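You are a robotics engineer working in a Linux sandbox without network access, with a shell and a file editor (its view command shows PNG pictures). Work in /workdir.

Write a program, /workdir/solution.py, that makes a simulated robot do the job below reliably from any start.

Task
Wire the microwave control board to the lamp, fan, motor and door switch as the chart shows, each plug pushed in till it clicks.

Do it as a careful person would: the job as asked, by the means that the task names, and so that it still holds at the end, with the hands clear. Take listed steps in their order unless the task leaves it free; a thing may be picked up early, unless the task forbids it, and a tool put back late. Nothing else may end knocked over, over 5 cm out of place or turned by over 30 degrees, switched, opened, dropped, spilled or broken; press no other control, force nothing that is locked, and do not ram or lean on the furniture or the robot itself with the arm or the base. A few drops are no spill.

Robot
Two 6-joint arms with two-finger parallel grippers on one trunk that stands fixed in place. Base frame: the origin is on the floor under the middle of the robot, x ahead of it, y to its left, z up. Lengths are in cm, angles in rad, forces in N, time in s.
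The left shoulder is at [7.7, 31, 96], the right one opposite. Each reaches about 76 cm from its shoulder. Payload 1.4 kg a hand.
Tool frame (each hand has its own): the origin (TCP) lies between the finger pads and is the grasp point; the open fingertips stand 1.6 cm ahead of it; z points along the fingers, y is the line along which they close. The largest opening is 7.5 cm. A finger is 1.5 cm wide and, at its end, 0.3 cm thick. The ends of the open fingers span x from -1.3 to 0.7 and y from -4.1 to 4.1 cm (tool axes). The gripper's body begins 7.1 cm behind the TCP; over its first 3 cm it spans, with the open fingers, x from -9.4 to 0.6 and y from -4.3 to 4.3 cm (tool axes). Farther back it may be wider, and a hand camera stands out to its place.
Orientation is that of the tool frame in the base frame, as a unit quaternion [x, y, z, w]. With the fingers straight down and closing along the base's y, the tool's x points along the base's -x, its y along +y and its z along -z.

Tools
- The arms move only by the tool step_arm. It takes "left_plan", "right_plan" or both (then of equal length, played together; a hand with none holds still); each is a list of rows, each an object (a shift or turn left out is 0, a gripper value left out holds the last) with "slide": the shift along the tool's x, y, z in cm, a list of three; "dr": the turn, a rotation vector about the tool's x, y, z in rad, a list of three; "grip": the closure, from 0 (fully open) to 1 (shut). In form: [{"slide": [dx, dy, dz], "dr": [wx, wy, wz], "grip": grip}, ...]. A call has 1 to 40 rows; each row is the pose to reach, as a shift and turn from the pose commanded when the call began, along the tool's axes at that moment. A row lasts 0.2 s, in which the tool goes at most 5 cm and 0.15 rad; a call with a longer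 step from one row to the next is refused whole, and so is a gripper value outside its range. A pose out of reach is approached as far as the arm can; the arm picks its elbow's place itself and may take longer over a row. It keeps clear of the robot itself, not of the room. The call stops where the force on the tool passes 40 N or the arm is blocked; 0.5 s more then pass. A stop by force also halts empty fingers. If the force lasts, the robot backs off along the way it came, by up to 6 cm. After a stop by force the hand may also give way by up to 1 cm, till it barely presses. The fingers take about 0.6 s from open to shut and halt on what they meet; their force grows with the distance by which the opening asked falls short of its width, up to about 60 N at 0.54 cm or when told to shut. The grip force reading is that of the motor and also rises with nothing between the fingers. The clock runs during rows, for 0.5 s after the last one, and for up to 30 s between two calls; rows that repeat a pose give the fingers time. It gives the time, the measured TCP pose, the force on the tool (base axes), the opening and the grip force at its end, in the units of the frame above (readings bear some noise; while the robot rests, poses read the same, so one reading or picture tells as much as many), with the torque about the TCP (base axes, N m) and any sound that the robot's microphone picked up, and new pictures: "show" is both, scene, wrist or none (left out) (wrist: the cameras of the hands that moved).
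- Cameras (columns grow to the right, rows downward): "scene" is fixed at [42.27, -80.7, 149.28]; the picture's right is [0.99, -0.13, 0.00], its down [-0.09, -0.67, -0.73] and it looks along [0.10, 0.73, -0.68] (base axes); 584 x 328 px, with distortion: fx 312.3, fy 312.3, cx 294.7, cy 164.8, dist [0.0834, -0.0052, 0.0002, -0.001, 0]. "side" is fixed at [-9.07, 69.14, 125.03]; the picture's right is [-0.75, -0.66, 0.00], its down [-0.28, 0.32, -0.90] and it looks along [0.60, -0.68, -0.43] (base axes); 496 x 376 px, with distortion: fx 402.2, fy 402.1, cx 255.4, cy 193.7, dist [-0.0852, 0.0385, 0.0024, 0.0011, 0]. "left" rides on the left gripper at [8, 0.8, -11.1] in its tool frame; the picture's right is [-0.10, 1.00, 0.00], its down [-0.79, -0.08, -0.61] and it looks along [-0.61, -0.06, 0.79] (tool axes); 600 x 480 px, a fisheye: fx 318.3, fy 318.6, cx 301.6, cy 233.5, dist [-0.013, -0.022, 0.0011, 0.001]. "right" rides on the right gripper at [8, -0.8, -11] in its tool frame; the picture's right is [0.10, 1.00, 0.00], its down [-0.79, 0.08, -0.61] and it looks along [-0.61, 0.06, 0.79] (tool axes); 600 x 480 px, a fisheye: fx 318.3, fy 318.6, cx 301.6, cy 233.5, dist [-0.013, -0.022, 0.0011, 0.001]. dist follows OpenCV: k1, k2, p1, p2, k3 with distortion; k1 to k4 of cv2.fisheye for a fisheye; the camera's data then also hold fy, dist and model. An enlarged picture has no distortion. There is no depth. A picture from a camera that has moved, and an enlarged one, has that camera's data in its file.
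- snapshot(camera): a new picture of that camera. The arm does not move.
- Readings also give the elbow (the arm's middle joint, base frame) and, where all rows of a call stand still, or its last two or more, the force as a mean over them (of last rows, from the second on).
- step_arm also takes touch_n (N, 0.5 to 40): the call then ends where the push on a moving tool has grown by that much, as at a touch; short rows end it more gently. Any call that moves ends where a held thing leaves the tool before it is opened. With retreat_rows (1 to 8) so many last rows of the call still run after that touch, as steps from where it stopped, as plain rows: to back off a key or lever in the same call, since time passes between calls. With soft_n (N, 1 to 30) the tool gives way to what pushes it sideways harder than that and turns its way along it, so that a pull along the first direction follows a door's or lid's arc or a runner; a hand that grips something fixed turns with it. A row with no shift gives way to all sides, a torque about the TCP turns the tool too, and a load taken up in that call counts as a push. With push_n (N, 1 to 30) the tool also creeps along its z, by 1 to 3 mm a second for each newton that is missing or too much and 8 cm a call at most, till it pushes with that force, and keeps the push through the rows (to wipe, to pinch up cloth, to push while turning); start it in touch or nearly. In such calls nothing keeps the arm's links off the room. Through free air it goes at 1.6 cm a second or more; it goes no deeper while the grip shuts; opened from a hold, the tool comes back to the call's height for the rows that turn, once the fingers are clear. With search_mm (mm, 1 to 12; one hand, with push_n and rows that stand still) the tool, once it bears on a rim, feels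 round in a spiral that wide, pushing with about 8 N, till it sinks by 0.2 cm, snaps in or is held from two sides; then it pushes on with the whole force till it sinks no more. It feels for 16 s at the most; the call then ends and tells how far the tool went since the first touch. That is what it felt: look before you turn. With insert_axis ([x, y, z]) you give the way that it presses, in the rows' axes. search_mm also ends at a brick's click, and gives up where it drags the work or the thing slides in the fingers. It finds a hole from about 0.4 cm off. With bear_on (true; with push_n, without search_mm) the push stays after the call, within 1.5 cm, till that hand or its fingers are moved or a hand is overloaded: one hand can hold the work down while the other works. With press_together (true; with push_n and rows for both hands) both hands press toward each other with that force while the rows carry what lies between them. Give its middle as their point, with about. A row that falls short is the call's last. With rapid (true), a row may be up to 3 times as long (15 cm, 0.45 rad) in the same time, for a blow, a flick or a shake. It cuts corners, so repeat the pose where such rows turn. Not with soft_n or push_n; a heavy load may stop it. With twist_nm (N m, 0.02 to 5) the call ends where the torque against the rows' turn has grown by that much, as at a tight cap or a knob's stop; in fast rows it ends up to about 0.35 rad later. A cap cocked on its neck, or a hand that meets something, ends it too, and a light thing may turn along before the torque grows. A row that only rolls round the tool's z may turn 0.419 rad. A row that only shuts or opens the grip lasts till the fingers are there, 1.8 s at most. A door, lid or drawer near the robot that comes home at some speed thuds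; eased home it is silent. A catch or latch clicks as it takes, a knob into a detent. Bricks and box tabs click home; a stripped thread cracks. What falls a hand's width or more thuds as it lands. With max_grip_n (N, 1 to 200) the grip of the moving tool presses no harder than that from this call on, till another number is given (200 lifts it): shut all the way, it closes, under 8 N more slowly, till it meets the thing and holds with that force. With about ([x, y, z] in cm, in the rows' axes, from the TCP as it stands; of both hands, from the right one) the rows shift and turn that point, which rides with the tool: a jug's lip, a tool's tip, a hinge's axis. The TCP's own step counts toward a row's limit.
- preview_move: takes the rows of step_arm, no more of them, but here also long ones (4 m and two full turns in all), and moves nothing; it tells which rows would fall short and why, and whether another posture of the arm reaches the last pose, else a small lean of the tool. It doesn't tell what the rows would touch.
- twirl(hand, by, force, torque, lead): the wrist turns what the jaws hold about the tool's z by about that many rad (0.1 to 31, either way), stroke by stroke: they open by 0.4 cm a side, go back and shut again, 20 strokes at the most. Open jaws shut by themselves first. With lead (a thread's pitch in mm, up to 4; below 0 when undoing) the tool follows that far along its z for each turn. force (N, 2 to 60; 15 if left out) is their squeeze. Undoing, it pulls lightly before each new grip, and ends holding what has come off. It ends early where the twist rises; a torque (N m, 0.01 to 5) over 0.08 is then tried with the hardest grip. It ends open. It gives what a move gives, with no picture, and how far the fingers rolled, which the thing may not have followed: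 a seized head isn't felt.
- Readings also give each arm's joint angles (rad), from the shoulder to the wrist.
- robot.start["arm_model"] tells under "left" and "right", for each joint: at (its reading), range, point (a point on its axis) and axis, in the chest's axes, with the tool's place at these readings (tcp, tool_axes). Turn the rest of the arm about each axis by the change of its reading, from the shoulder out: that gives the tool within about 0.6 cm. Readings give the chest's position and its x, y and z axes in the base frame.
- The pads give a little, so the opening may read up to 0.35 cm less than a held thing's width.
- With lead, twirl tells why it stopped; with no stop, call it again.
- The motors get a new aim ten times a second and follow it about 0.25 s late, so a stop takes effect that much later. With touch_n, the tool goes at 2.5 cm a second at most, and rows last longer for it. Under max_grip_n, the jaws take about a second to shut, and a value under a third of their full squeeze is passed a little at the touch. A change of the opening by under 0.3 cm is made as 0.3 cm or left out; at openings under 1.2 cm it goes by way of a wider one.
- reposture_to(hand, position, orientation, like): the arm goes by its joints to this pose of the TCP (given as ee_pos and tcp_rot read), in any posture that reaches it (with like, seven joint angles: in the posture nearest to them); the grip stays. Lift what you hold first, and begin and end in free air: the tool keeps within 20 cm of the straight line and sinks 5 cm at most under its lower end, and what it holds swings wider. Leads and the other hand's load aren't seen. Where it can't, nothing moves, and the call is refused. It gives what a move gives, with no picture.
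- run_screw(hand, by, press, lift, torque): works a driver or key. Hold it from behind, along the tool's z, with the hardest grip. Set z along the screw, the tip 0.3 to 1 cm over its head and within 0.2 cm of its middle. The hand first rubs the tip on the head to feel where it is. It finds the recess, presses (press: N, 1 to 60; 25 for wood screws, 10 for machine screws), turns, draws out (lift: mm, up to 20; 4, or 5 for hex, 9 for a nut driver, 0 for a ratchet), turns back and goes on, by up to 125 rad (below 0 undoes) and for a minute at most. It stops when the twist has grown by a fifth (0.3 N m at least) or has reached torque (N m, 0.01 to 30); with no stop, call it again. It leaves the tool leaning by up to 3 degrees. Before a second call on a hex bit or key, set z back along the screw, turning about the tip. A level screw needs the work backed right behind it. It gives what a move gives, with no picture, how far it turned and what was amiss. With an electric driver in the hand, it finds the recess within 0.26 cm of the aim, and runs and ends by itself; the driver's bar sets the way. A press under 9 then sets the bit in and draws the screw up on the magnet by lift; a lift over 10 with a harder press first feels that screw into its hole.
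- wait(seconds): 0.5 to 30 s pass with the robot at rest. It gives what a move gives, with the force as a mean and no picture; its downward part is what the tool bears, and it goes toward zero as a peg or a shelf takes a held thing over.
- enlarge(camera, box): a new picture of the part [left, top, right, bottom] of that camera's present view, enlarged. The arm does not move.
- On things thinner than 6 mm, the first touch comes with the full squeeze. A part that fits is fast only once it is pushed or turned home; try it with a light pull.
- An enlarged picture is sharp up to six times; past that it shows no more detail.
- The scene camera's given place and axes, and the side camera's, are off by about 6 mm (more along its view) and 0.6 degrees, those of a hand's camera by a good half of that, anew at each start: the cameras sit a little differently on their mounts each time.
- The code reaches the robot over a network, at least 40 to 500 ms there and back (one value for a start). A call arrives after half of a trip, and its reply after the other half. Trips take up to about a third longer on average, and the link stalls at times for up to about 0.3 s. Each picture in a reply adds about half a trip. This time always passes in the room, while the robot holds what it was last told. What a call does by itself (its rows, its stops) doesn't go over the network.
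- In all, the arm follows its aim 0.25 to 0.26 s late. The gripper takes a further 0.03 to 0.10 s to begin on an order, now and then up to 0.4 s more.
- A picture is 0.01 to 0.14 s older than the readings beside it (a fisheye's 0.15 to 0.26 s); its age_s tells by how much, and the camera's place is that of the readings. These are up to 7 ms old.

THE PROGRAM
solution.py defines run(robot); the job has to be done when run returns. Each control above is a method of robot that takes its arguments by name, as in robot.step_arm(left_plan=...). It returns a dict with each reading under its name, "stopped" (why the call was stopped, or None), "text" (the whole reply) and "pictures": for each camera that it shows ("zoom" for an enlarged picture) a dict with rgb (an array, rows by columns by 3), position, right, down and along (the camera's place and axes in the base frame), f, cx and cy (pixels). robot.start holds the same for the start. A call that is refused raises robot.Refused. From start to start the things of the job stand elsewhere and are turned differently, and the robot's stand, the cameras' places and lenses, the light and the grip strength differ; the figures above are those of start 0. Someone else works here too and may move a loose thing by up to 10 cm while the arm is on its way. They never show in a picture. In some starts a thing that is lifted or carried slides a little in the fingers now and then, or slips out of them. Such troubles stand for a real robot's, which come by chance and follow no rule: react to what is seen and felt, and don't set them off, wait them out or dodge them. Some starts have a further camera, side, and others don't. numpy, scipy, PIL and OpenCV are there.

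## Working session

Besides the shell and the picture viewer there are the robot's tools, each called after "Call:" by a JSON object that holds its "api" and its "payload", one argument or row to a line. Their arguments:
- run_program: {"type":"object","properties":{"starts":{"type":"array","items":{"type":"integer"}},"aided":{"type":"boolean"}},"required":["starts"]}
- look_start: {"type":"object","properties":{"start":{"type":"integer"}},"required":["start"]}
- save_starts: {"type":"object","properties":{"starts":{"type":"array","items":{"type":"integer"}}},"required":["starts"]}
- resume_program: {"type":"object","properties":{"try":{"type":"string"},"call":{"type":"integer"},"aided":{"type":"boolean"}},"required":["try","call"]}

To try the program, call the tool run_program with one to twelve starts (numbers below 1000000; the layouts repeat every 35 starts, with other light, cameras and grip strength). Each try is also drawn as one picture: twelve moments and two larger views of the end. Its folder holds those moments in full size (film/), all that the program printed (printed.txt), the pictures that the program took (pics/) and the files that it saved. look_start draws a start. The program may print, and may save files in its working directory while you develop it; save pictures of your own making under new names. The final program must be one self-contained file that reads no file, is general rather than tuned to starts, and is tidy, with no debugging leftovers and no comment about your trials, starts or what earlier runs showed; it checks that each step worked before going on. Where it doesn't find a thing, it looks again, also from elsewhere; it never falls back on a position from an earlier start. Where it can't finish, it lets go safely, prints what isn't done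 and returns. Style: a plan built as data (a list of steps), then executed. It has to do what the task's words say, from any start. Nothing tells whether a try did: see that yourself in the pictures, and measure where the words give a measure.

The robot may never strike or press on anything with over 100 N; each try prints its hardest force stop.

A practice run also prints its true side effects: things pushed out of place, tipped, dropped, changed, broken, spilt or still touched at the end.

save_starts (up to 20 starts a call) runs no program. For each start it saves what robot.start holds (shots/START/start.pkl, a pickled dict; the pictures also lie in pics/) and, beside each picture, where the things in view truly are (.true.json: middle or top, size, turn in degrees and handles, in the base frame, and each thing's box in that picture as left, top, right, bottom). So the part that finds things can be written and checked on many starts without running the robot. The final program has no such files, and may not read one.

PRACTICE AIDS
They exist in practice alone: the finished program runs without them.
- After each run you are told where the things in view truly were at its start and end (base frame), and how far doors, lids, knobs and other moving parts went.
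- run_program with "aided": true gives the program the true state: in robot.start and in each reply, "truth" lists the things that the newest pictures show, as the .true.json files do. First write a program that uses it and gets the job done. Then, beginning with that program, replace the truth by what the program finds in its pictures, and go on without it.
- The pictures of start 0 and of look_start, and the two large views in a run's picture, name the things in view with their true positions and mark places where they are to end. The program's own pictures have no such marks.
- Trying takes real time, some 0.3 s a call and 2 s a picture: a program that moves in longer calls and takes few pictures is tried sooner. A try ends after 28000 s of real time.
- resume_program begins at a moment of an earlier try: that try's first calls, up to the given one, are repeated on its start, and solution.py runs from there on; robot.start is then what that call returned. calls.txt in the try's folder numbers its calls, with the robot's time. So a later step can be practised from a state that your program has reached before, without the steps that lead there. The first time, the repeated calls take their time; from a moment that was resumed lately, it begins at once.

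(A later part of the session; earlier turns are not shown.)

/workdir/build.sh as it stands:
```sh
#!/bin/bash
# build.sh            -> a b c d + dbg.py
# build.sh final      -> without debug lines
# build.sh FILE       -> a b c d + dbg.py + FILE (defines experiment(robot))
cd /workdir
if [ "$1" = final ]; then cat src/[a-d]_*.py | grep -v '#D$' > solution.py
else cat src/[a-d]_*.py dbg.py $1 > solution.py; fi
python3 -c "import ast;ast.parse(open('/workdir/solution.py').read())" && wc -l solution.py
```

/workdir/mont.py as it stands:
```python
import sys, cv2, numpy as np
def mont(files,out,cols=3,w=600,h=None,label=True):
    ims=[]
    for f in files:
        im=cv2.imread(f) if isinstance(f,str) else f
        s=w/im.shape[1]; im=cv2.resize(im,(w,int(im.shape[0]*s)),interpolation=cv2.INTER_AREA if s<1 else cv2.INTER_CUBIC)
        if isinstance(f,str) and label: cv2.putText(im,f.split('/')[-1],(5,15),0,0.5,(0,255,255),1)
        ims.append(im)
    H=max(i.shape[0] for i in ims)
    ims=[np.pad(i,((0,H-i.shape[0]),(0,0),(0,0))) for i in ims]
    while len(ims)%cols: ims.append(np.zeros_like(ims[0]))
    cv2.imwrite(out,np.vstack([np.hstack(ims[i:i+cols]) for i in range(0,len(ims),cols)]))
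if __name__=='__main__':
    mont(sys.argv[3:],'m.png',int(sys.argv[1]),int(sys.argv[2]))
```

View /workdir/runs/050_start284/film.png

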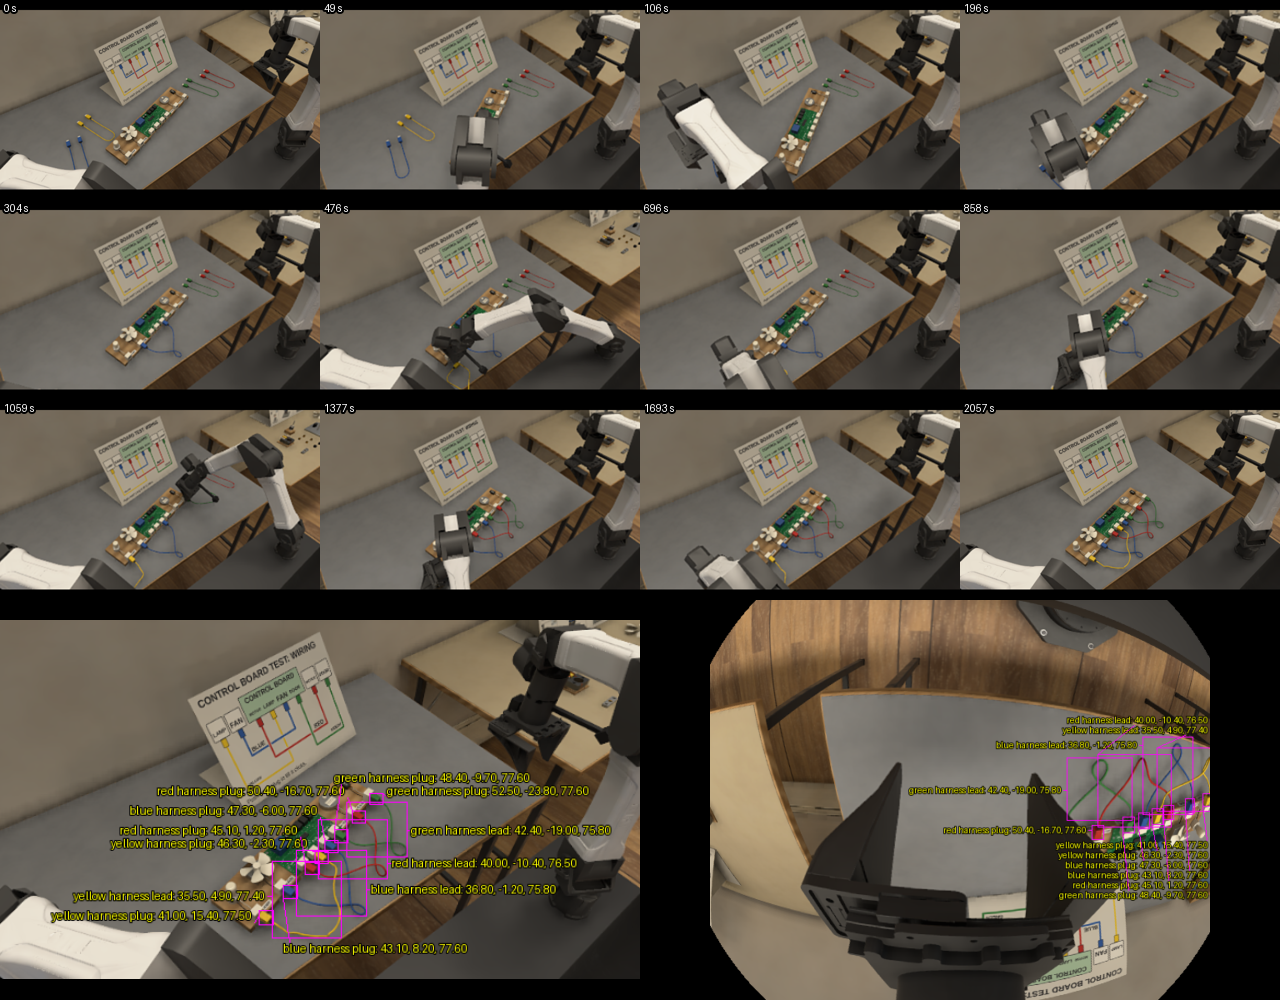

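```bash
cd /workdir && cp solution.py old/final_v8.py && ls runs/050_start284 runs/050_start284/pics | head -40; ls runs/050_start284/pics | wc -l; head -30 runs/050_start284/calls.txt; cat pv.py saga.sh
```

```text
runs/050_start284:
calls.txt
film
film.png
pics
printed.txt
solution.py

runs/050_start284/pics:
000_left.json
000_left.png
000_right.json
000_right.png
000_scene.json
000_scene.png
000_side.json
000_side.png
002_right.json
002_right.png
003_zoom.json
003_zoom.png
006_right.json
006_right.png
008_right.json
008_right.png
013_left.json
013_left.png
014_zoom.json
014_zoom.png
016_left.json
016_left.png
019_left.json
019_left.png
020_zoom.json
020_zoom.png
023_left.json
023_left.png
025_left.json
025_left.png
046_left.json
716
1 3.5 s step_arm
2 3.8 s snapshot
3 4.2 s enlarge
4 7.0 s step_arm
5 7.2 s snapshot
6 11.8 s step_arm
7 12.1 s snapshot
8 15.0 s step_arm
9 18.4 s step_arm
10 18.6 s snapshot
11 19.1 s enlarge
12 21.9 s step_arm
13 22.1 s snapshot
14 25.3 s step_arm
15 25.6 s snapshot
16 26.9 s enlarge
17 30.4 s step_arm
18 30.7 s snapshot
19 33.3 s step_arm
20 33.6 s snapshot
21 36.0 s step_arm
22 37.6 s step_arm
23 39.2 s step_arm
24 40.7 s step_arm
25 42.3 s step_arm
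26 43.9 s step_arm
27 45.6 s step_arm
28 47.2 s step_arm
29 48.7 s step_arm
30 51.1 s step_arm
# pv.py RUNDIR COLS W call... : montage of the program's pictures nearest (at or before) these calls; fN = film frame N; dN = debug jpg
exec(open('off.py').read())
from mont import mont
r='/workdir/runs/'+sys.argv[1]; keys=sorted(shots(r)); ims=[]
for a in sys.argv[4:]:
    if a[0]=='f': im=cv2.imread(sorted(glob.glob(r+'/film/*.png'))[int(a[1:])])
    elif a[0]=='d': im=cv2.imread(sorted(glob.glob(f'{r}/d{int(a[1:]):03d}_*.jpg'))[-1])
    else:
        a=max(k for k in keys if k<=int(a)); im=pic(r,a).rgb[:,:,::-1].copy()
    cv2.putText(im,str(a),(5,22),0,0.8,(0,255,255),2); ims.append(im)
mont(ims,'m.png',int(sys.argv[2]),int(sys.argv[3]))
#!/bin/bash
# saga.sh RUNDIR FROM TO : takes and lays between two patterns
sed -n "/connect.*$2/,/connect.*$3/p" runs/$1/log.txt | grep '====\| take\|  lay\|!!' | sed -E "s/ +/ /g;s/\(0.[0-9]+, False\)//;s/\.[0-9]*//g;s/\[ /[/g;s/ \]/]/g;s/take //;s/connect.*'socket': (.).*/\1/;s/setback \(advance\)://" | cut -c1-60 | tr '\n' '|' | fold -w 230; echo
```

```bash
cd /workdir && ./build.sh && cat lg.sh
```

```text
1805 solution.py
#!/bin/bash
# lg.sh RUN : short log (one line per connect with events)
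for d in /workdir/runs/$1*; do echo "## $(basename $d): pecks $(grep -c ' peck' $d/log.txt) pulses $(grep -c ' pulse' $d/log.txt) snaps $(grep ' pulse.*snap' $d/log.txt | awk '{printf $3" "}')"
grep '====\|!!\|\*\*\| take \| hoist \| drag \| swing \| clear \|END\|no rig\|Error\|  lay\|empty' $d/log.txt | sed -E "s/'colour': //;s/'socket': //;s/, 'side'.*//;s/connect \{//;s/ +/ /g;s/\[ /[/g;s/ \]/]/g;s/\. / /g;s/\.\]/]/g;s/'//g; s/(take [a-zN]+ [a-zA-Z]+) \[([-0-9]+)[.0-9]* ([-0-9]+)[.0-9]* ([-0-9]+)[.0-9]*\] \[([-0-9]+)[.0-9]* ([-0-9]+)[.0-9]*\]/\1(\2,\3,\4;\5,\6)/;s/take //;s/ plug:/:/;s/END.*\} /END /" | cut -c1-110 | awk '/====/{if(l!~/====[^|]*$/ && l!~/====[^|]*\| *[0-9]+ insert[^|]*$/)print l; l=$0; next}{l=l" |"$0}END{print l}' | sed 's/==== //'; done
```

Call:
{"api": "run_program", "payload": {
  "starts": [284,297,298,299,305,306,309,310,311,312,313,314]
}}

```text
start 284: the program ran to its end; ended at 836 s after 547 calls; force stops 0; side effects: none; picture: runs/051_start284/film.png
truly, at the start (base frame, cm): yellow harness lead middle [62.8, 18.6, 74.2]; yellow harness plug middle [71.9, 24.4, 74.6], turned -71.0 degrees; yellow harness plug middle [73.5, 19.8, 74.6], turned -71.0 degrees; blue harness lead middle [54.1, 32.2, 74.2]; blue harness plug middle [64.9, 32.7, 74.6], turned -101.0 degrees; blue harness plug middle [64.0, 27.9, 74.6], turned -101.0 degrees; red harness lead middle [53.5, -49.9, 74.2]; red harness plug middle [62.5, -44.1, 74.6], turned -70.0 degrees; red harness plug middle [64.2, -48.7, 74.6], turned -70.0 degrees; green harness lead middle [53.9, -38.0, 74.2]; green harness plug middle [62.4, -31.4, 74.6], turned -65.0 degrees; green harness plug middle [64.5, -35.7, 74.6], turned -65.0 degrees
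truly, at the end (base frame, cm): yellow harness lead middle [35.9, 4.3, 76.6]; yellow harness plug middle [46.3, -2.3, 77.6], turned -75.0 degrees; yellow harness plug middle [41.2, 15.6, 77.6], turned -73.0 degrees; blue harness lead middle [37.2, -1.0, 76.0]; blue harness plug middle [47.4, -5.9, 77.6], turned -75.0 degrees; blue harness plug middle [43.3, 8.3, 77.6], turned -72.0 degrees; red harness lead middle [39.8, -10.1, 76.7]; red harness plug middle [50.4, -16.6, 77.6], turned -74.0 degrees; red harness plug middle [45.3, 1.4, 77.6], turned -74.0 degrees; green harness lead middle [42.3, -19.1, 75.8]; green harness plug middle [52.5, -23.8, 77.6], turned -75.0 degrees; green harness plug middle [48.4, -9.6, 77.6], turned -74.0 degrees
done: all eight plugs are home
in 8 calls 547 troubles 1

start 297: the program ran to its end; ended at 654 s after 523 calls; force stops 0; side effects: none; picture: runs/051_start297/film.png
truly, at the start (base frame, cm): yellow harness lead middle [44.6, 32.3, 74.2]; yellow harness plug middle [51.5, 40.5, 74.6], turned -53.0 degrees; yellow harness plug middle [54.4, 36.7, 74.6], turned -53.0 degrees; blue harness lead middle [52.9, 55.3, 74.2]; blue harness plug middle [63.5, 53.6, 74.6], turned -112.0 degrees; blue harness plug middle [61.7, 49.2, 74.6], turned -112.0 degrees; red harness lead middle [59.9, -34.3, 74.2]; red harness plug middle [70.2, -30.9, 74.6], turned -85.0 degrees; red harness plug middle [70.6, -35.7, 74.6], turned -85.0 degrees; green harness lead middle [62.3, -22.1, 74.2]; green harness plug middle [73.0, -20.9, 74.6], turned -96.0 degrees; green harness plug middle [72.5, -25.7, 74.6], turned -96.0 degrees
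truly, at the end (base frame, cm): yellow harness lead middle [38.3, 19.7, 76.5]; yellow harness plug middle [45.7, 9.8, 77.6], turned -96.0 degrees; yellow harness plug middle [47.1, 28.3, 77.6], turned -94.0 degrees; blue harness lead middle [37.4, 14.2, 76.2]; blue harness plug middle [45.5, 6.0, 77.6], turned -95.0 degrees; blue harness plug middle [46.6, 20.8, 77.6], turned -93.0 degrees; red harness lead middle [37.1, 4.6, 76.4]; red harness plug middle [44.7, -5.1, 77.6], turned -95.0 degrees; red harness plug middle [46.0, 13.6, 77.6], turned -94.0 degrees; green harness lead middle [36.2, -4.7, 75.8]; green harness plug middle [44.1, -12.6, 77.6], turned -95.0 degrees; green harness plug middle [45.2, 2.1, 77.6], turned -91.0 degrees
done: all eight plugs are home
in 8 calls 523 troubles 0

start 298: the program ran to its end; ended at 659 s after 472 calls; force stops 0; side effects: none; picture: runs/051_start298/film.png
truly, at the start (base frame, cm): yellow harness lead middle [44.7, 36.7, 74.2]; yellow harness plug middle [55.3, 34.9, 74.6], turned -112.0 degrees; yellow harness plug middle [53.5, 30.5, 74.6], turned -112.0 degrees; blue harness lead middle [53.5, 44.5, 74.2]; blue harness plug middle [64.1, 46.6, 74.6], turned -92.0 degrees; blue harness plug middle [63.9, 41.8, 74.6], turned -92.0 degrees; red harness lead middle [59.9, -27.4, 74.2]; red harness plug middle [70.4, -29.5, 74.6], turned -114.0 degrees; red harness plug middle [68.5, -33.9, 74.6], turned -114.0 degrees; green harness lead middle [39.0, -27.3, 74.2]; green harness plug middle [49.8, -26.8, 74.6], turned -101.0 degrees; green harness plug middle [48.9, -31.6, 74.6], turned -101.0 degrees; test rig middle [53.4, 2.9, 77.6], turned -99.0 degrees
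truly, at the end (base frame, cm): yellow harness lead middle [41.1, 16.0, 76.4]; yellow harness plug middle [47.3, 5.8, 77.6], turned -99.0 degrees; yellow harness plug middle [50.2, 24.1, 77.6], turned -98.0 degrees; blue harness lead middle [38.9, 11.8, 76.6]; blue harness plug middle [46.7, 2.0, 77.6], turned -99.0 degrees; blue harness plug middle [49.0, 16.7, 77.6], turned -99.0 degrees; red harness lead middle [38.2, 1.4, 76.5]; red harness plug middle [44.9, -8.9, 77.6], turned -100.0 degrees; red harness plug middle [47.8, 9.4, 77.6], turned -95.0 degrees; green harness lead middle [36.6, -7.6, 75.8]; green harness plug middle [43.7, -16.3, 77.6], turned -100.0 degrees; green harness plug middle [46.1, -1.8, 77.6], turned -97.0 degrees
done: all eight plugs are home
in 8 calls 472 troubles 1

start 299: the program ran to its end; ended at 636 s after 453 calls; force stops 0; side effects: none; picture: runs/051_start299/film.png
truly, at the start (base frame, cm): yellow harness lead middle [41.1, 34.7, 74.2]; yellow harness plug middle [51.6, 32.3, 74.6], turned -116.0 degrees; yellow harness plug middle [49.5, 28.0, 74.6], turned -116.0 degrees; blue harness lead middle [61.6, 32.0, 74.2]; blue harness plug middle [71.7, 35.4, 74.6], turned -84.0 degrees; blue harness plug middle [72.2, 30.7, 74.6], turned -84.0 degrees; red harness lead middle [41.6, -31.4, 74.2]; red harness plug middle [52.3, -32.8, 74.6], turned -111.0 degrees; red harness plug middle [50.6, -37.3, 74.6], turned -111.0 degrees; green harness lead middle [50.0, -28.1, 74.2]; green harness plug middle [59.9, -26.2, 74.6], turned -81.0 degrees; green harness plug middle [60.7, -30.9, 74.6], turned -81.0 degrees; test rig middle [54.3, 0.8, 77.6], turned -103.0 degrees
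truly, at the end (base frame, cm): yellow harness lead middle [42.9, 14.5, 76.4]; yellow harness plug middle [48.5, 4.0, 77.6], turned -103.0 degrees; yellow harness plug middle [52.4, 22.2, 77.6], turned -102.0 degrees; blue harness lead middle [40.5, 10.6, 76.5]; blue harness plug middle [47.7, 0.3, 77.6], turned -103.0 degrees; blue harness plug middle [50.8, 14.9, 77.6], turned -102.0 degrees; red harness lead middle [39.4, 0.1, 76.3]; red harness plug middle [45.3, -10.5, 77.6], turned -103.0 degrees; red harness plug middle [49.3, 7.7, 77.6], turned -101.0 degrees; green harness lead middle [36.7, -8.9, 76.0]; green harness plug middle [43.7, -17.8, 77.6], turned -104.0 degrees; green harness plug middle [46.8, -3.5, 77.6], turned -101.0 degrees
done: all eight plugs are home
in 8 calls 453 troubles 0

start 305: the program ran to its end; ended at 697 s after 548 calls; force stops 0; side effects: none; picture: runs/051_start305/film.png
truly, at the start (base frame, cm): yellow harness lead middle [40.5, 29.2, 74.2]; yellow harness plug middle [49.6, 34.9, 74.6], turned -70.0 degrees; yellow harness plug middle [51.2, 30.4, 74.6], turned -71.0 degrees; blue harness lead middle [58.6, 25.0, 74.2]; blue harness plug middle [66.8, 31.8, 74.6], turned -63.0 degrees; blue harness plug middle [69.0, 27.5, 74.6], turned -63.0 degrees; red harness lead middle [59.3, -32.3, 74.2]; red harness plug middle [69.2, -27.2, 74.6], turned -89.0 degrees; red harness plug middle [69.3, -32.0, 74.6], turned -89.0 degrees; green harness lead middle [43.6, -30.2, 74.2]; green harness plug middle [53.6, -26.2, 74.6], turned -81.0 degrees; green harness plug middle [54.3, -31.0, 74.6], turned -82.0 degrees
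truly, at the end (base frame, cm): yellow harness lead middle [37.5, 11.5, 76.4]; yellow harness plug middle [46.7, 3.8, 77.6], turned -82.0 degrees; yellow harness plug middle [43.8, 22.1, 77.6], turned -81.0 degrees; blue harness lead middle [36.8, 7.0, 76.5]; blue harness plug middle [47.3, 0.0, 77.6], turned -81.0 degrees; blue harness plug middle [45.0, 14.7, 77.6], turned -81.0 degrees; red harness lead middle [39.7, -2.8, 76.2]; red harness plug middle [49.0, -10.9, 77.6], turned -82.0 degrees; red harness plug middle [46.0, 7.4, 77.6], turned -77.0 degrees; green harness lead middle [40.7, -12.4, 75.8]; green harness plug middle [50.1, -18.3, 77.6], turned -82.0 degrees; green harness plug middle [47.9, -3.8, 77.6], turned -80.0 degrees
done: all eight plugs are home
in 8 calls 548 troubles 0

start 306: the program ran to its end; ended at 685 s after 511 calls; force stops 1, the hardest at 40 N; side effects: none; picture: runs/051_start306/film.png
truly, at the start (base frame, cm): yellow harness lead middle [53.9, 33.6, 74.2]; yellow harness plug middle [63.7, 38.1, 74.6], turned -79.0 degrees; yellow harness plug middle [64.7, 33.4, 74.6], turned -79.0 degrees; blue harness lead middle [51.8, 47.6, 74.2]; blue harness plug middle [61.1, 52.9, 74.6], turned -74.0 degrees; blue harness plug middle [62.5, 48.3, 74.6], turned -74.0 degrees; red harness lead middle [45.5, -28.4, 74.2]; red harness plug middle [56.2, -28.1, 74.6], turned -101.0 degrees; red harness plug middle [55.3, -32.8, 74.6], turned -101.0 degrees; green harness lead middle [53.1, -26.4, 74.5]; green harness plug middle [61.1, -22.8, 74.6], turned -51.0 degrees; green harness plug middle [64.1, -26.5, 74.6], turned -51.0 degrees
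truly, at the end (base frame, cm): yellow harness lead middle [40.1, 15.0, 76.4]; yellow harness plug middle [48.9, 7.1, 77.6], turned -83.0 degrees; yellow harness plug middle [46.3, 25.5, 77.6], turned -81.0 degrees; blue harness lead middle [39.1, 10.3, 76.5]; blue harness plug middle [49.4, 3.4, 77.6], turned -83.0 degrees; blue harness plug middle [47.3, 18.0, 77.6], turned -78.0 degrees; red harness lead middle [41.9, 0.4, 76.0]; red harness plug middle [50.9, -7.6, 77.6], turned -83.0 degrees; red harness plug middle [48.3, 10.8, 77.6], turned -78.0 degrees; green harness lead middle [42.9, -7.3, 76.1]; green harness plug middle [49.9, -0.4, 77.6], turned 98.0 degrees; green harness plug middle [51.8, -15.0, 77.6], turned -89.0 degrees
done: all eight plugs are home
in 8 calls 511 troubles 0

start 309: the program ran to its end; ended at 637 s after 441 calls; force stops 0; side effects: none; picture: runs/051_start309/film.png
truly, at the start (base frame, cm): yellow harness lead middle [46.5, 25.8, 74.2]; yellow harness plug middle [56.7, 29.3, 74.6], turned -84.0 degrees; yellow harness plug middle [57.2, 24.5, 74.6], turned -84.0 degrees; blue harness lead middle [52.5, 36.1, 74.2]; blue harness plug middle [63.2, 37.5, 74.6], turned -95.0 degrees; blue harness plug middle [62.8, 32.8, 74.6], turned -95.0 degrees; red harness lead middle [51.9, -43.1, 74.2]; red harness plug middle [62.6, -43.9, 74.6], turned -107.0 degrees; red harness plug middle [61.2, -48.4, 74.6], turned -107.0 degrees; green harness lead middle [41.8, -34.7, 74.2]; green harness plug middle [51.6, -30.3, 74.6], turned -79.0 degrees; green harness plug middle [52.6, -35.0, 74.6], turned -79.0 degrees
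truly, at the end (base frame, cm): yellow harness lead middle [42.2, 8.7, 76.3]; yellow harness plug middle [49.7, -0.3, 77.6], turned -92.0 degrees; yellow harness plug middle [50.1, 18.2, 77.6], turned -90.0 degrees; blue harness lead middle [40.7, 4.6, 76.5]; blue harness plug middle [49.6, -4.1, 77.6], turned -94.0 degrees; blue harness plug middle [50.0, 10.7, 77.6], turned -91.0 degrees; red harness lead middle [41.2, -5.9, 76.7]; red harness plug middle [49.4, -15.2, 77.6], turned -92.0 degrees; red harness plug middle [49.8, 3.4, 77.6], turned -89.0 degrees; green harness lead middle [41.0, -15.1, 75.9]; green harness plug middle [49.3, -22.7, 77.6], turned -92.0 degrees; green harness plug middle [49.6, -8.0, 77.6], turned -90.0 degrees
done: all eight plugs are home
in 8 calls 441 troubles 0

start 310: the program ran to its end; ended at 567 s after 447 calls; force stops 0; side effects: none; picture: runs/051_start310/film.png
truly, at the start (base frame, cm): yellow harness lead middle [51.5, 29.4, 74.2]; yellow harness plug middle [61.2, 34.0, 74.6], turned -77.0 degrees; yellow harness plug middle [62.2, 29.3, 74.6], turned -77.0 degrees; blue harness lead middle [42.8, 45.6, 74.2]; blue harness plug middle [53.3, 47.8, 74.6], turned -91.0 degrees; blue harness plug middle [53.2, 43.0, 74.6], turned -91.0 degrees; red harness lead middle [57.6, -30.3, 74.3]; red harness plug middle [67.2, -25.2, 74.6], turned -110.0 degrees; red harness plug middle [65.5, -29.7, 74.6], turned -110.0 degrees; green harness lead middle [44.0, -25.6, 74.2]; green harness plug middle [54.8, -25.1, 74.6], turned -100.0 degrees; green harness plug middle [53.9, -29.8, 74.7], turned -100.0 degrees; test rig middle [54.4, 2.0, 77.6], turned -101.0 degrees
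truly, at the end (base frame, cm): yellow harness lead middle [42.6, 15.5, 76.4]; yellow harness plug middle [48.4, 5.2, 77.6], turned -102.0 degrees; yellow harness plug middle [52.0, 23.4, 77.6], turned -100.0 degrees; blue harness lead middle [40.3, 11.4, 76.5]; blue harness plug middle [47.7, 1.4, 77.6], turned -101.0 degrees; blue harness plug middle [50.5, 16.0, 77.6], turned -101.0 degrees; red harness lead middle [40.7, 1.5, 76.2]; red harness plug middle [45.5, -9.4, 77.6], turned -102.0 degrees; red harness plug middle [49.1, 8.9, 77.6], turned -101.0 degrees; green harness lead middle [37.2, -8.0, 75.8]; green harness plug middle [44.1, -16.8, 77.6], turned -102.0 degrees; green harness plug middle [46.9, -2.3, 77.6], turned -101.0 degrees
done: all eight plugs are home
in 8 calls 447 troubles 0

start 311: the program ran to its end; ended at 702 s after 471 calls; force stops 0; side effects: none; picture: runs/051_start311/film.png
truly, at the start (base frame, cm): yellow harness lead middle [60.6, 26.9, 74.2]; yellow harness plug middle [69.1, 24.7, 74.6], turned -90.0 degrees; yellow harness plug middle [69.1, 19.9, 74.6], turned -90.0 degrees; blue harness lead middle [52.1, 43.5, 74.2]; blue harness plug middle [62.8, 44.5, 74.6], turned -98.0 degrees; blue harness plug middle [62.2, 39.7, 74.6], turned -98.0 degrees; red harness lead middle [45.2, -44.1, 74.2]; red harness plug middle [55.0, -39.7, 74.6], turned -79.0 degrees; red harness plug middle [55.9, -44.4, 74.6], turned -79.0 degrees; green harness lead middle [40.0, -32.6, 74.2]; green harness plug middle [47.4, -24.9, 74.6], turned -57.0 degrees; green harness plug middle [50.1, -28.9, 74.6], turned -57.0 degrees; test rig middle [53.7, 2.9, 77.6], turned -89.0 degrees
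truly, at the end (base frame, cm): yellow harness lead middle [39.4, 13.5, 76.4]; yellow harness plug middle [47.0, 4.8, 77.6], turned -89.0 degrees; yellow harness plug middle [46.7, 23.4, 77.6], turned -89.0 degrees; blue harness lead middle [38.0, 9.0, 76.4]; blue harness plug middle [47.0, 1.1, 77.6], turned -91.0 degrees; blue harness plug middle [46.9, 15.9, 77.6], turned -89.0 degrees; red harness lead middle [39.1, -1.0, 76.4]; red harness plug middle [47.3, -10.1, 77.6], turned -90.0 degrees; red harness plug middle [47.0, 8.6, 77.6], turned -88.0 degrees; green harness lead middle [38.8, -10.3, 75.8]; green harness plug middle [47.4, -17.6, 77.6], turned -90.0 degrees; green harness plug middle [47.2, -2.8, 77.6], turned -88.0 degrees
done: all eight plugs are home
in 8 calls 471 troubles 0

start 312: the program ran to its end; ended at 695 s after 509 calls; force stops 0; side effects: none; picture: runs/051_start312/film.png
truly, at the start (base frame, cm): yellow harness lead middle [37.9, 17.7, 74.2]; yellow harness plug middle [45.0, 25.8, 74.7], turned -54.0 degrees; yellow harness plug middle [47.8, 21.9, 74.6], turned -54.0 degrees; blue harness lead middle [50.1, 26.5, 74.3]; blue harness plug middle [58.4, 26.5, 74.6], turned -70.0 degrees; blue harness plug middle [60.0, 21.9, 74.6], turned -70.0 degrees; red harness lead middle [43.2, -49.6, 74.2]; red harness plug middle [52.3, -43.9, 74.6], turned -71.0 degrees; red harness plug middle [53.9, -48.4, 74.6], turned -71.0 degrees; green harness lead middle [49.9, -34.1, 74.2]; green harness plug middle [60.3, -37.1, 74.6], turned -119.0 degrees; green harness plug middle [57.9, -41.3, 74.6], turned -119.0 degrees; test rig middle [53.2, -7.6, 77.7], turned -100.0 degrees; wiring chart middle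 [76.4, -6.8, 87.3], turned -94.0 degrees
truly, at the end (base frame, cm): yellow harness lead middle [40.4, 5.7, 76.0]; yellow harness plug middle [46.2, -5.0, 77.6], turned -103.0 degrees; yellow harness plug middle [49.8, 13.2, 77.6], turned -100.0 degrees; blue harness lead middle [38.8, -0.6, 76.0]; blue harness plug middle [45.5, -8.7, 77.6], turned -101.0 degrees; blue harness plug middle [48.4, 5.9, 77.6], turned -100.0 degrees; red harness lead middle [36.3, -10.1, 76.3]; red harness plug middle [43.4, -19.6, 77.6], turned -101.0 degrees; red harness plug middle [47.0, -1.3, 77.6], turned -100.0 degrees; green harness lead middle [35.4, -17.6, 76.0]; green harness plug middle [41.9, -27.0, 77.6], turned -102.0 degrees; green harness plug middle [44.8, -12.5, 77.6], turned -100.0 degrees
done: all eight plugs are home
in 8 calls 509 troubles 0

start 313: the program ran to its end; ended at 666 s after 496 calls; force stops 0; side effects: none; picture: runs/051_start313/film.png
truly, at the start (base frame, cm): yellow harness lead middle [40.6, 33.4, 74.2]; yellow harness plug middle [49.1, 40.0, 74.6], turned -65.0 degrees; yellow harness plug middle [51.1, 35.6, 74.6], turned -65.0 degrees; blue harness lead middle [56.1, 41.8, 74.2]; blue harness plug middle [65.1, 44.4, 74.6], turned -65.0 degrees; blue harness plug middle [67.1, 40.0, 74.6], turned -65.0 degrees; red harness lead middle [59.0, -17.6, 74.2]; red harness plug middle [69.7, -18.3, 74.6], turned -107.0 degrees; red harness plug middle [68.3, -22.9, 74.6], turned -107.0 degrees; green harness lead middle [41.6, -25.2, 74.2]; green harness plug middle [52.1, -23.0, 74.6], turned -91.0 degrees; green harness plug middle [52.0, -27.8, 74.6], turned -91.0 degrees; test rig middle [54.0,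 6.8, 77.7], turned -80.0 degrees
truly, at the end (base frame, cm): yellow harness lead middle [37.7, 15.2, 76.1]; yellow harness plug middle [47.0, 7.4, 77.6], turned -81.0 degrees; yellow harness plug middle [43.7, 25.7, 77.6], turned -79.0 degrees; blue harness lead middle [38.2, 8.8, 76.5]; blue harness plug middle [47.6, 3.6, 77.5], turned -80.0 degrees; blue harness plug middle [45.0, 18.3, 77.6], turned -79.0 degrees; red harness lead middle [40.1, 0.5, 76.4]; red harness plug middle [49.5, -7.3, 77.6], turned -81.0 degrees; red harness plug middle [46.3, 11.1, 77.6], turned -78.0 degrees; green harness lead middle [41.3, -8.9, 75.9]; green harness plug middle [50.9, -14.7, 77.6], turned -81.0 degrees; green harness plug middle [48.3, -0.1, 77.6], turned -79.0 degrees
done: all eight plugs are home
in 8 calls 496 troubles 0

start 314: the program ran to its end; ended at 727 s after 504 calls; force stops 0; side effects: none; picture: runs/051_start314/film.png
truly, at the start (base frame, cm): yellow harness lead middle [58.6, 26.0, 74.2]; yellow harness plug middle [68.7, 29.7, 74.6], turned -83.0 degrees; yellow harness plug middle [69.3, 24.9, 74.6], turned -83.0 degrees; blue harness lead middle [35.1, 47.3, 74.2]; blue harness plug middle [45.7, 48.5, 74.6], turned -97.0 degrees; blue harness plug middle [45.2, 43.7, 74.6], turned -97.0 degrees; red harness lead middle [43.9, -38.4, 74.2]; red harness plug middle [53.6, -33.8, 74.6], turned -78.0 degrees; red harness plug middle [54.6, -38.5, 74.6], turned -78.0 degrees; green harness lead middle [53.5, -29.1, 74.2]; green harness plug middle [62.6, -24.0, 74.6], turned -66.0 degrees; green harness plug middle [64.5, -28.4, 74.6], turned -66.0 degrees; test rig middle [53.4, 2.9, 77.7], turned -82.0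 degrees
truly, at the end (base frame, cm): yellow harness lead middle [37.6, 11.7, 76.4]; yellow harness plug middle [46.5, 3.8, 77.6], turned -82.0 degrees; yellow harness plug middle [43.7, 22.2, 77.6], turned -80.0 degrees; blue harness lead middle [36.7, 7.2, 76.5]; blue harness plug middle [47.0, 0.2, 77.6], turned -87.0 degrees; blue harness plug middle [44.8, 14.8, 77.6], turned -81.0 degrees; red harness lead middle [39.3, -3.0, 76.4]; red harness plug middle [48.7, -10.9, 77.6], turned -84.0 degrees; red harness plug middle [45.9, 7.6, 77.6], turned -81.0 degrees; green harness lead middle [40.4, -12.7, 76.0]; green harness plug middle [49.8, -18.3, 77.6], turned -82.0 degrees; green harness plug middle [47.6, -3.7, 77.6], turned -80.0 degrees
done: all eight plugs are home
in 8 calls 504 troubles 0
```

```bash
cd /workdir && ./lg.sh 051 | cut -c1-420; head -70 runs/051_start284/log.txt | cut -c1-170
```

```text
## 051_start284: pecks 10 pulses 10 snaps 25 25 25 25 31 25 25 25 
 | 24 swing [12.78 28.9] 0.44 2.38 [-0.47 -0.25 3.37] | 40 clear [42 58 37.8] [34 58 27.4] 71 0.0 | 40 hoist yellow [54.5 16.05 79.7] [-0 -8.6 -0] 10 | 69 swing [28.92 12.28] 0.44 2.38 [-0.25 -0.46 2.84] | 89 clear [37.48 27.97 54.2] [34 26 60] 20 0.0 | 89 hoist blue [48.28 34.53 30.8] [-0 -8.6 -0] 4
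 151 blue, 4 | 154 insert left(48,31,40;1,0) (0.44, False) | 167 !! setback (advance): the plug has slid in the fingers | 168 lay [36 22 59.3] 0.0 | 182 insert left(36,21,59;0,12) (0.44, False) | 224 clear [36.67 56.98 54.3] [34 54 57.2] 32 0.0 | 224 hoist yellow [36.44 57.61 42.7] [-0 -8.6 -0] 4 | 238 clear [34.55 45.96 -48.2] [34 42 -41.9] 30 0.0 | 238 hoist yellow [35.26 51.1 -73.4] [-0 -8.6 -0] 4
 384 green, 5 | 387 insert right(64,-35,14;1,1) (0.52, False) | 424 clear [37.16 -44.45 -84.3] [34 -42 -91.3] 27 0.0 | 424 hoist red [47.34 -52.71 -56.3] [-0 -8.6 -0] 4
 546 yellow, 0 | 547 END 836 cpu 34 23:22:41
## 051_start297: pecks 9 pulses 12 snaps 28 25 28 25 25 28 25 28 
 | 5 no rig 0.0 0.3 | 20 clear [37.94 -25.31 93.3] [34 -26 95.9] 20 0.0 | 20 hoist green [56.07 -21.97 82.8] [-0 -8.6 -0] 4
 76 green, 5 | 79 insert right(51,-27,-4;-1,2) (0.44, False) | 124 clear [37.38 -26.14 -83] [34 -24 -88.5] 24 0.0 | 124 hoist red [53.43 -36.88 -60.6] [-0 -8.6 -0] 4
 185 red, 2 | 188 move right(47,-33,-57;-1,1) (0.44, False) | 197 lay [36 -22 -51.8] 0.0 | 207 insert left(36,-22,-52;-0,0) (0.52, False) | 253 clear [41.22 52.38 81.4] [38 50 87.2] 27 0.0 | 253 hoist blue [47.5 57.6 58.4] [-0 -8.6 -0] 4 | 276 clear [42.6 51.04 83.9] [40 48 90.7] 27 0.0 | 276 hoist blue [47.71 57.63 56.7] [-0 -8.6 -0] 4
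 342 blue, 4 | 345 insert left(53,47,43;0,0) (0.44, False) | 384 clear [37.6 38.25 -81.8] [34 40 -90.3] 21 0.0 | 384 hoist yellow [39.6 27.68 -47.8] [-0 -8.6 -0] 4
 522 green, 7 | 523 END 654 cpu 36 23:19:05
## 051_start298: pecks 12 pulses 10 snaps 25 25 25 25 25 28 28 25 

 57 green, 5 | 60 insert right(48,-31,-5;-0,2) (0.44, False) | 97 clear [37.94 -27.31 82.1] [34 -28 86.3] 19 0.0 | 97 hoist red [52.9 -23.07 65.3] [-0 -8.6 -0] 4
 115 red, 6 | 119 insert right(49,-23,5;-0,2) (0.44, False) | 132 !! setback (advance): the plug has slid in the fingers | 133 lay [48 -24 -6] 0.0 | 148 insert right(48,-24,-15;-1,2) (0.52, False)
 294 yellow, 3 | 297 insert left(55,35,-13;-0,1) (0.44, False) | 356 clear [37.52 39.89 -75.7] [34 38 -72.8] 25 0.0 | 356 hoist blue [46.26 44.94 -87.6] [-0 -8.6 -0] 4
 471 green, 7 | 472 END 659 cpu 29 23:19:30
## 051_start299: pecks 11 pulses 14 snaps 25 25 28 25 28 28 28 25 
 | 8 clear [58 -58 75.3] [44 -58 75.3] 61 0.5 | 8 hoist green [43.35 -27.07 78] [-0 -8.6 -0] 10
 95 red, 2 | 98 insert right(49,-36,-53;-0,0) (0.68, False) | 144 clear [40.11 -47.4 36.9] [38 -44 27.1] 28 0.0 | 144 hoist green [45.55 -56.18 76.4] [-0 -8.6 -0] 4
 283 yellow, 3 | 286 insert left(52,32,-19;-0,0) (0.44, False) | 325 clear [45.85 34.91 70.9] [42 36 68.7] 20 0.0 | 325 hoist blue [55.01 32.01 79.7] [-0 -8.6 -0] 4
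 452 green, 7 | 453 END 636 cpu 37 23:20:09
## 051_start305: pecks 9 pulses 11 snaps 25 25 28 25 28 28 25 25 
 | 8 clear [48 -46 85.8] [34 -46 85.9] 34 0.0 | 8 hoist red [53.09 -34.97 85.1] [-0 -8.6 -0] 10 | 40 swing [8.54 25.6] 0.44 2.38 [-0.43 0.93 2.02] | 58 clear [48 54 -61] [34 54 -66.7] 38 0.0 | 58 hoist blue [52.18 21.34 -38.1] [-0 -8.6 -0] 10 | 83 swing [26.6 8.98] 0.44 2.41 [-0.18 2.56 3.65]
 220 red, 2 | 223 insert right(50,-41,-72;-0,1) (0.44, False) | 264 clear [34.65 28.44 -69.2] [34 30 -71.7] 31 0.0 | 264 hoist yellow [34.45 26.3 -59.2] [-0 -8.6 -0] 4 | 279 clear [34.43 31.67 60.5] [34 30 61.7] 33 0.0 | 279 hoist yellow [34.43 31.67 56.1] [-0 -8.6 -0] 4 | 297 clear [33.83 29.69 78.9] [34 30 78.7] 33 0.0 | 297 hoist yellow [33.76 29.68 79.7] [-0 -8.6 -0] 4
 309 yellow, 0 | 313 move left(51,30,27;1,0) (0.15, False) | 331 lay [50 32 9.8] 0.0 | 341 insert left(50,31,10;1,1) (0.44, False)
 377 yellow, 3 | 380 insert left(49,35,6;1,-0) (0.44, False) | 421 clear [35.29 53.72 79.8] [34 52 81.2] 27 0.0 | 421 hoist blue [34.76 54 74.1] [-0 -8.6 -0] 4
 547 green, 7 | 548 END 697 cpu 32 23:20:07
## 051_start306: pecks 12 pulses 12 snaps 28 25 25 28 25 25 28 
 | 8 clear [62 -54 49.6] [48 -54 58.7] 58 0.5 | 8 hoist green [48.97 -25.17 6.7] [-0 -8.6 -0] 10
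 126 green, 7 | 130 hoist None(58,-46,45;-1,-1) None | 130 clear [42.84 -46.81 18] [40 -44 10.2] 30 0.0 | 130 hoist green [48.61 -52.51 49.4] [-0 -8.6 -0] 4 | 149 insert right(56,-42,40;-1,-0) (0.44, False) | 185 ** step_arm stopped in row 5 (right hand): the force on the tool passed its limit at 40 N (the readings a
 294 yellow, 3 | 297 insert left(62,39,13;1,-0) (0.44, False) | 355 clear [37.93 44.76 -66.2] [34 44 -67.3] 26 0.0 | 355 hoist blue [44.73 45.92 -62] [-0 -8.6 -0] 4
 510 green, 7 | 511 END 685 cpu 41 23:19:58
## 051_start309: pecks 12 pulses 13 snaps 25 25 25 25 28 28 28 25 
 | 17 clear [37.84 26.88 -87.8] [34 28 -87.8] 55 0.0 | 17 hoist yellow [39.8 25.1 -87.8] [-0 -8.6 -0] 4
 69 yellow, 3 | 72 insert left(52,29,-5;0,0) (0.44, False) | 109 clear [39.32 32.23 75] [36 30 79.5] 23 0.0 | 109 hoist blue [46.52 37.67 56.9] [-0 -8.6 -0] 4
 247 green, 5 | 250 insert right(53,-34,1;-0,2) (0.44, False) | 294 clear [37.68 -37.57 -107.4] [34 -36 -108.2] 25 0.0 | 294 hoist red [45.43 -40.99 -104.3] [-0 -8.6 -0] 4
 440 yellow, 0 | 441 END 637 cpu 25 23:19:23
## 051_start310: pecks 8 pulses 10 snaps 25 25 25 25 25 28 25 28 
 | 8 clear [46 -50 -44] [38 -50 -43.4] 31 0.0 | 8 hoist red [52.6 -35.47 -46.3] [-0 -8.6 -0] 10
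 75 green, 5 | 78 insert right(54,-29,-7;-1,2) (0.44, False) | 113 clear [36.32 -45.26 -131.2] [34 -42 -135.8] 27 0.0 | 113 hoist red [38.33 -48.06 -112.8] [-0 -8.6 -0] 4 | 127 clear [34.32 -39.99 23.2] [34 -36 18.7] 29 0.0 | 127 hoist red [34.53 -42.53 41] [-0 -8.6 -0] 4
 184 red, 2 | 187 move right(42,-36,-101;-0,-0) (0.44, False) | 200 lay [36 -20 -57.6] 0.0 | 209 insert left(35,-19,-67;-1,0) (0.52, False)
 446 green, 7 | 447 END 567 cpu 29 23:19:28
## 051_start311: pecks 9 pulses 12 snaps 28 25 28 28 28 25 25 25 
 | 22 swing [-0.02 16.58] 0.44 2.37 [-0.37 -0.9 2.44] | 42 clear [48 38 -71.6] [34 38 -68.8] 42 0.0 | 42 hoist yellow [55.55 30.07 -83] [-0 -8.6 -0] 10 | 64 swing [17.44 -0.04] 0.44 2.37 [-0.18 -1.2 4.25]
 123 green, 5 | 126 insert right(50,-29,8;-0,2) (0.44, False) | 165 clear [38.84 -45.84 -86.4] [38 -42 -89] 27 0.0 | 165 hoist red [38.21 -45.94 -75.9] [-0 -8.6 -0] 4
 316 yellow, 3 | 319 insert left(50,35,18;1,1) (0.44, False) | 358 clear [37.51 39.91 82.5] [34 38 86.7] 24 0.0 | 358 hoist blue [45.75 44.94 65.8] [-0 -8.6 -0] 4
 470 green, 7 | 471 END 702 cpu 26 23:20:05
## 051_start312: pecks 12 pulses 11 snaps 28 25 28 25 25 25 25 25 
 | 14 swing [-7.65 -24.05] 0.44 2.38 [-0.65 -1.41 3.01] | 32 clear [43.95 -35.03 -83] [34 -36 -78.9] 51 0.0 | 32 hoist green [43.29 -31.07 -99.2] [-0 -8.6 -0] 10 | 58 swing [-24.26 -7.43] 0.44 2.42 [-0.88 -2.83 3.43] | 86 clear [54 40 -84.3] [46 40 -90] 29 0.0 | 86 hoist blue [45.11 29.1 -61.7] [-0 -8.6 -0] 10
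 325 green, 5 | 328 insert right(50,-40,-5;1,1) (0.44, False) | 368 clear [37.42 -49.74 -86.1] [36 -46 -90.3] 23 0.0 | 368 hoist red [37.71 -52.07 -69.5] [-0 -8.6 -0] 4
 508 yellow, 0 | 509 END 695 cpu 31 23:21:32
## 051_start313: pecks 9 pulses 15 snaps 31 28 28 28 28 25 25 25 
 | 15 swing [8.87 -8.14] 0.44 2.38 [0.19 0.49 2.5] | 33 clear [48 -46 -49.3] [34 -46 -41] 33 0.0 | 33 hoist red [52.46 -17.01 -82.3] [-0 -8.6 -0] 10 | 56 swing [-9.69 8.48] 0.44 2.38 [0.28 -1.04 4.55] | 79 clear [51.45 45.62 50.5] [46 54 45.5] 29 0.0 | 79 hoist blue [49.95 43.96 70.7] [-0 -8.6 -0] 10
 306 yellow, 3 | 309 insert left(48,39,7;0,0) (0.44, False) | 343 clear [45.78 47.58 84.3] [44 44 90.6] 23 0.0 | 343 hoist blue [48.03 52.82 58.8] [-0 -8.6 -0] 4 | 364 clear [41.99 44.29 87.3] [38 44 87.8] 23 0.0 | 364 hoist blue [44.76 44.49 85] [-0 -8.6 -0] 4
 495 green, 7 | 496 END 666 cpu 28 23:19:37
## 051_start314: pecks 9 pulses 17 snaps 25 25 25 28 25 25 25 25 
 | 23 swing [10.23 26.7] 0.44 2.38 [-0.14 -0.4 2.74] | 41 clear [48 36 74.6] [34 36 71] 44 0.0 | 41 hoist yellow [51.22 25.99 88.9] [-0 -8.6 -0] 10 | 63 swing [27.24 10.08] 0.44 2.38 [0.51 -0.77 3.59]
 503 green, 7 | 504 END 727 cpu 33 23:20:35
   3 right mount [  7.99  -0.73 -11.11] [  8.28  -1.13 -10.88]
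   5   rig [53.69 -2.22 16.3 ] 0.0 0.79 [1.17 0.76] -0.23
   7   rig [53.69 -2.73 16.1 ] 0.75 0.75 [2.01 0.69] -0.19
   7   found {'green': ('right', 18.255971442255294), 'red': ('right', 26.491864573040004)} False
  11 left mount [  8.03   0.87 -11.09] [  8.22   0.63 -11.01]
  13   rig [52.78 -3.81 12.7 ] 0.71 0.71 [-1.66 -0.22] -0.13
  15   rig [51.23 -3.77 12.3 ] 0.52 0.52 [-1.67  0.75] 0.83
  18   rig [52.47 -3.63 12.6 ] 0.81 0.81 [-1.78 -0.54] 0.09
  22   rig [52.53 -3.41 12.8 ] 0.87 0.87 [-1.71 -0.68] 0.08
  24   swing [12.78 28.9 ] 0.44 2.38 [-0.47 -0.25  3.37]
  25   haul [0. 0. 0.] [ 1.6  1.6 -1.6] [0.67 0.26 1.73] [ -3.6   1.5 -11.7] 2.38
  26   haul [0.6  0.23 1.55] [ 1.   3.1 -1.7] [0.66 0.21 0.97] [ -2.1   1.6 -11.2] 2.38
  27   haul [1.2  0.42 2.42] [ 0.5  3.7 -1.4] [0.5  0.13 0.4 ] [ -1.9  -0.1 -12.6] 2.38
  28   haul [1.65 0.53 2.78] [ 1.2  5.2 -0.4] [-0.59  0.03  0.52] [  3.   -1.2 -13.1] 2.38
  29   haul [1.12 0.56 3.25] [ 0.8  4.3 -0.1] [-0.43  0.37  0.1 ] [  5.1  -4.8 -14.6] 2.38
  30   haul [0.73 0.89 3.33] [1.1 3.6 0.1] [-0.63  0.42  0.06] [  8.8  -8.1 -17.7] 2.38
  31   haul [0.17 1.27 3.39] [ 1.7  3.4 -0.3] [-0.38  0.3  -0.22] [  9.9  -9.7 -18.5] 2.38
  38   rig [47.08 -6.52 29.2 ] 0.54 0.54 [-1.23 -0.33] 0.06
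  40   rig [45.05 -6.75 28.9 ] 0.75 0.75 [-2.3   1.26] 0.11
  40   clear [42.  58.  37.8] [34.  58.  27.4] 71 0.0
  40   hoist yellow [54.5  16.05 79.7 ] [-0.  -8.6 -0. ] 10
  46   lead 3.5 [55.58 16.21 79.7 ]
  50   lead 1.2 [55.56 16.21 79.7 ]
  55   pinched -1.1 0.18 [ 0.14  0.59 -0.06] [-2.15  0.98  7.05]
  58   landed 0.11 [ 0.11 -0.36  0.18] [1.83 0.35 4.99]
  63   rig [45.1  -6.84 28.8 ] 0.77 0.77 [-2.56  1.13] 0.04
  63   found {'green': ('right', 18.255971442255294), 'red': ('right', 26.491864573040004), 'yellow': ('left', 43.97623673691221), 'blue': ('left', 33.21533014531861)} Tr
  65   rig [46.76 -7.47 28.8 ] 0.79 0.79 [-0.44 -1.05] -0.07
  67   rig [46.88 -7.27 28.9 ] 0.85 0.85 [-0.37 -0.77] 0.02
  69   swing [28.92 12.28] 0.44 2.38 [-0.25 -0.46  2.84]
  70   haul [0. 0. 0.] [ 0.9  1.3 -1.1] [0.46 0.04 1.54] [ -3.5   3.7 -10.5] 2.38
  71   haul [0.41 0.04 1.38] [-0.1  1.8 -1. ] [ 0.35 -0.02  0.95] [ -2.1   2.8 -12.3] 2.38
  72   haul [0.73 0.02 2.24] [-0.6  1.9 -0.8] [ 0.26 -0.04  0.54] [ -1.8   1.7 -12.4] 2.38
  73   haul [ 0.97 -0.02  2.72] [-1.7  3.1 -1.2] [ 0.55 -0.12  0.14] [ -1.8   0.7 -12.2] 2.41
  74   haul [ 1.46 -0.13  2.84] [-1.8  3.3 -0.7] [ 0.53 -0.32 -0.73] [ -5.6   3.9 -11.4] 2.38
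  75   haul [ 1.94 -0.42  2.18] [-2.   4.  -0.2] [ 0.39 -0.33 -0.25] [-6.6  6.4 -9.1] 2.41
  76   haul [ 2.29 -0.71  1.95] [-2.8  5.3 -0.4] [ 0.61 -0.56  0.24] [-6.1  6.6 -9.3] 2.45
  77   haul [ 2.84 -1.22  2.17] [-3.5  6.   0.2] [ 0.42 -0.62  0.23] [-7.9  9.4 -9.7] 2.48
  78   haul [ 3.22 -1.78  2.37] [-5.   7.   0.6] [ 0.32 -0.86  0.21] [-9.9 10.7 -8.3] 2.52
  79   haul [ 3.51 -2.55  2.56] [-5.6  8.1  1.1] [ 0.26 -0.79  0.08] [-9.6 12.7 -7.7] 2.56
  80   haul [ 3.75 -3.26  2.63] [-6.5  8.9  1.4] [ 0.15 -0.74  0.09] [-10.9  13.3  -8.5] 2.59
  87   rig [52.45 -3.49 12.4 ] 0.71 0.71 [-1.4  -0.36] -0.1
  89   rig [51.01 -3.41 12.1 ] 0.53 0.53 [-1.7   0.74] 0.83
  89   remote blue 46.2 False True
  89   clear [37.48 27.97 54.2 ] [34. 26. 60.] 20 0.0
  89   hoist blue [48.28 34.53 30.8 ] [-0.  -8.6 -0. ] 4
  92   lead 3.5 [47.68 35.14 30.8 ]
  94   lead 1.2 [47.71 35.11 30.8 ]
  96   pinched 0.1 0.18 [-0.19  0.16 -0.68] [ 0.01 -0.35  6.29]
  98   landed 0.18 [-0.    0.01 -0.07] [1.28 1.34 8.46]
 103   rig [51.13 -3.41 12.2 ] 0.51 0.51 [-1.71  0.7 ] 0.83
 103   remote blue 35.5 False True
 103 ==== connect {'colour': 'blue', 'socket': 1, 'side': 'left'} 187 cpu 9 23:09:03
 105   rig [51.09 -3.23 12.3 ] 0.57 0.57 [-2.48  0.69] 0.39
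 106   spot [52.08 26.24 74.66] 0.98 [52.45 26.42 74.76  0.3   1.2   7.3 ]
 107   spot [49.26 32.28 74.66] 1.0 [49.93 32.47 74.71  0.6   1.2   7.6 ]
 107   crowded [49.97 32.47  7.6 ] False False 2.13
 107  take insert left [52.52 26.39  7.3 ] [0. 1.] (0.44, False)
 110   down 4 [52.94 27.17  8.3 ] [0. 1.] miss [ 0.51  0.67 -3.96  0.1  -0.    0.9 ] 1.0 0
 112   down 1.2 [52.81 27.22  8.3 ] [1. 2.] miss [-0.06  0.04 -1.28  0.   -0.1   0.1 ] 1.0 0
 114   down 0 [52.81 27.19  8.2 ] [1. 2.] miss [-0.01 -0.01 -0.09  0.1  -0.3  -0.1 ] 0.98 0
 115   gripped 1.4
 117   held [-0.01 -0.01 -0.07  0.4   1.2   0.2 ] 1.4 0.76/0.95
 119   rig [52.59 -3.99 12.5 ] 0.85 0.85 [-1.02 -0.61] -0.17
 120   nose None [-6.04  1.12  0.32  0.2  -1.5  -0.3 ] -6.04 0.77 same held [-0.01 -0.07  1.2 ] 
 122   rig [52.64 -3.49 12.5 ] 0.84 0.84 [-1.15 -0.64] -0.01
 123   nose None [-1.57 -0.28 -0.    0.4   0.1   0.1 ] -1.57 0.77 same held [-0.01 -0.07  1.2 ] 
 127   rig [52.45 -3.64 12.4 ] 0.83 0.83 [-1.51 -0.6 ] -0.04
 128   nose None [-0.34  0.06 -0.03  0.6  -0.8   0.2 ] -0.34 0.8 same held [-0.01 -0.07  1.2 ] 
 131  peck [0. 0.] 2 [-0.23  0.03  0.04]
```

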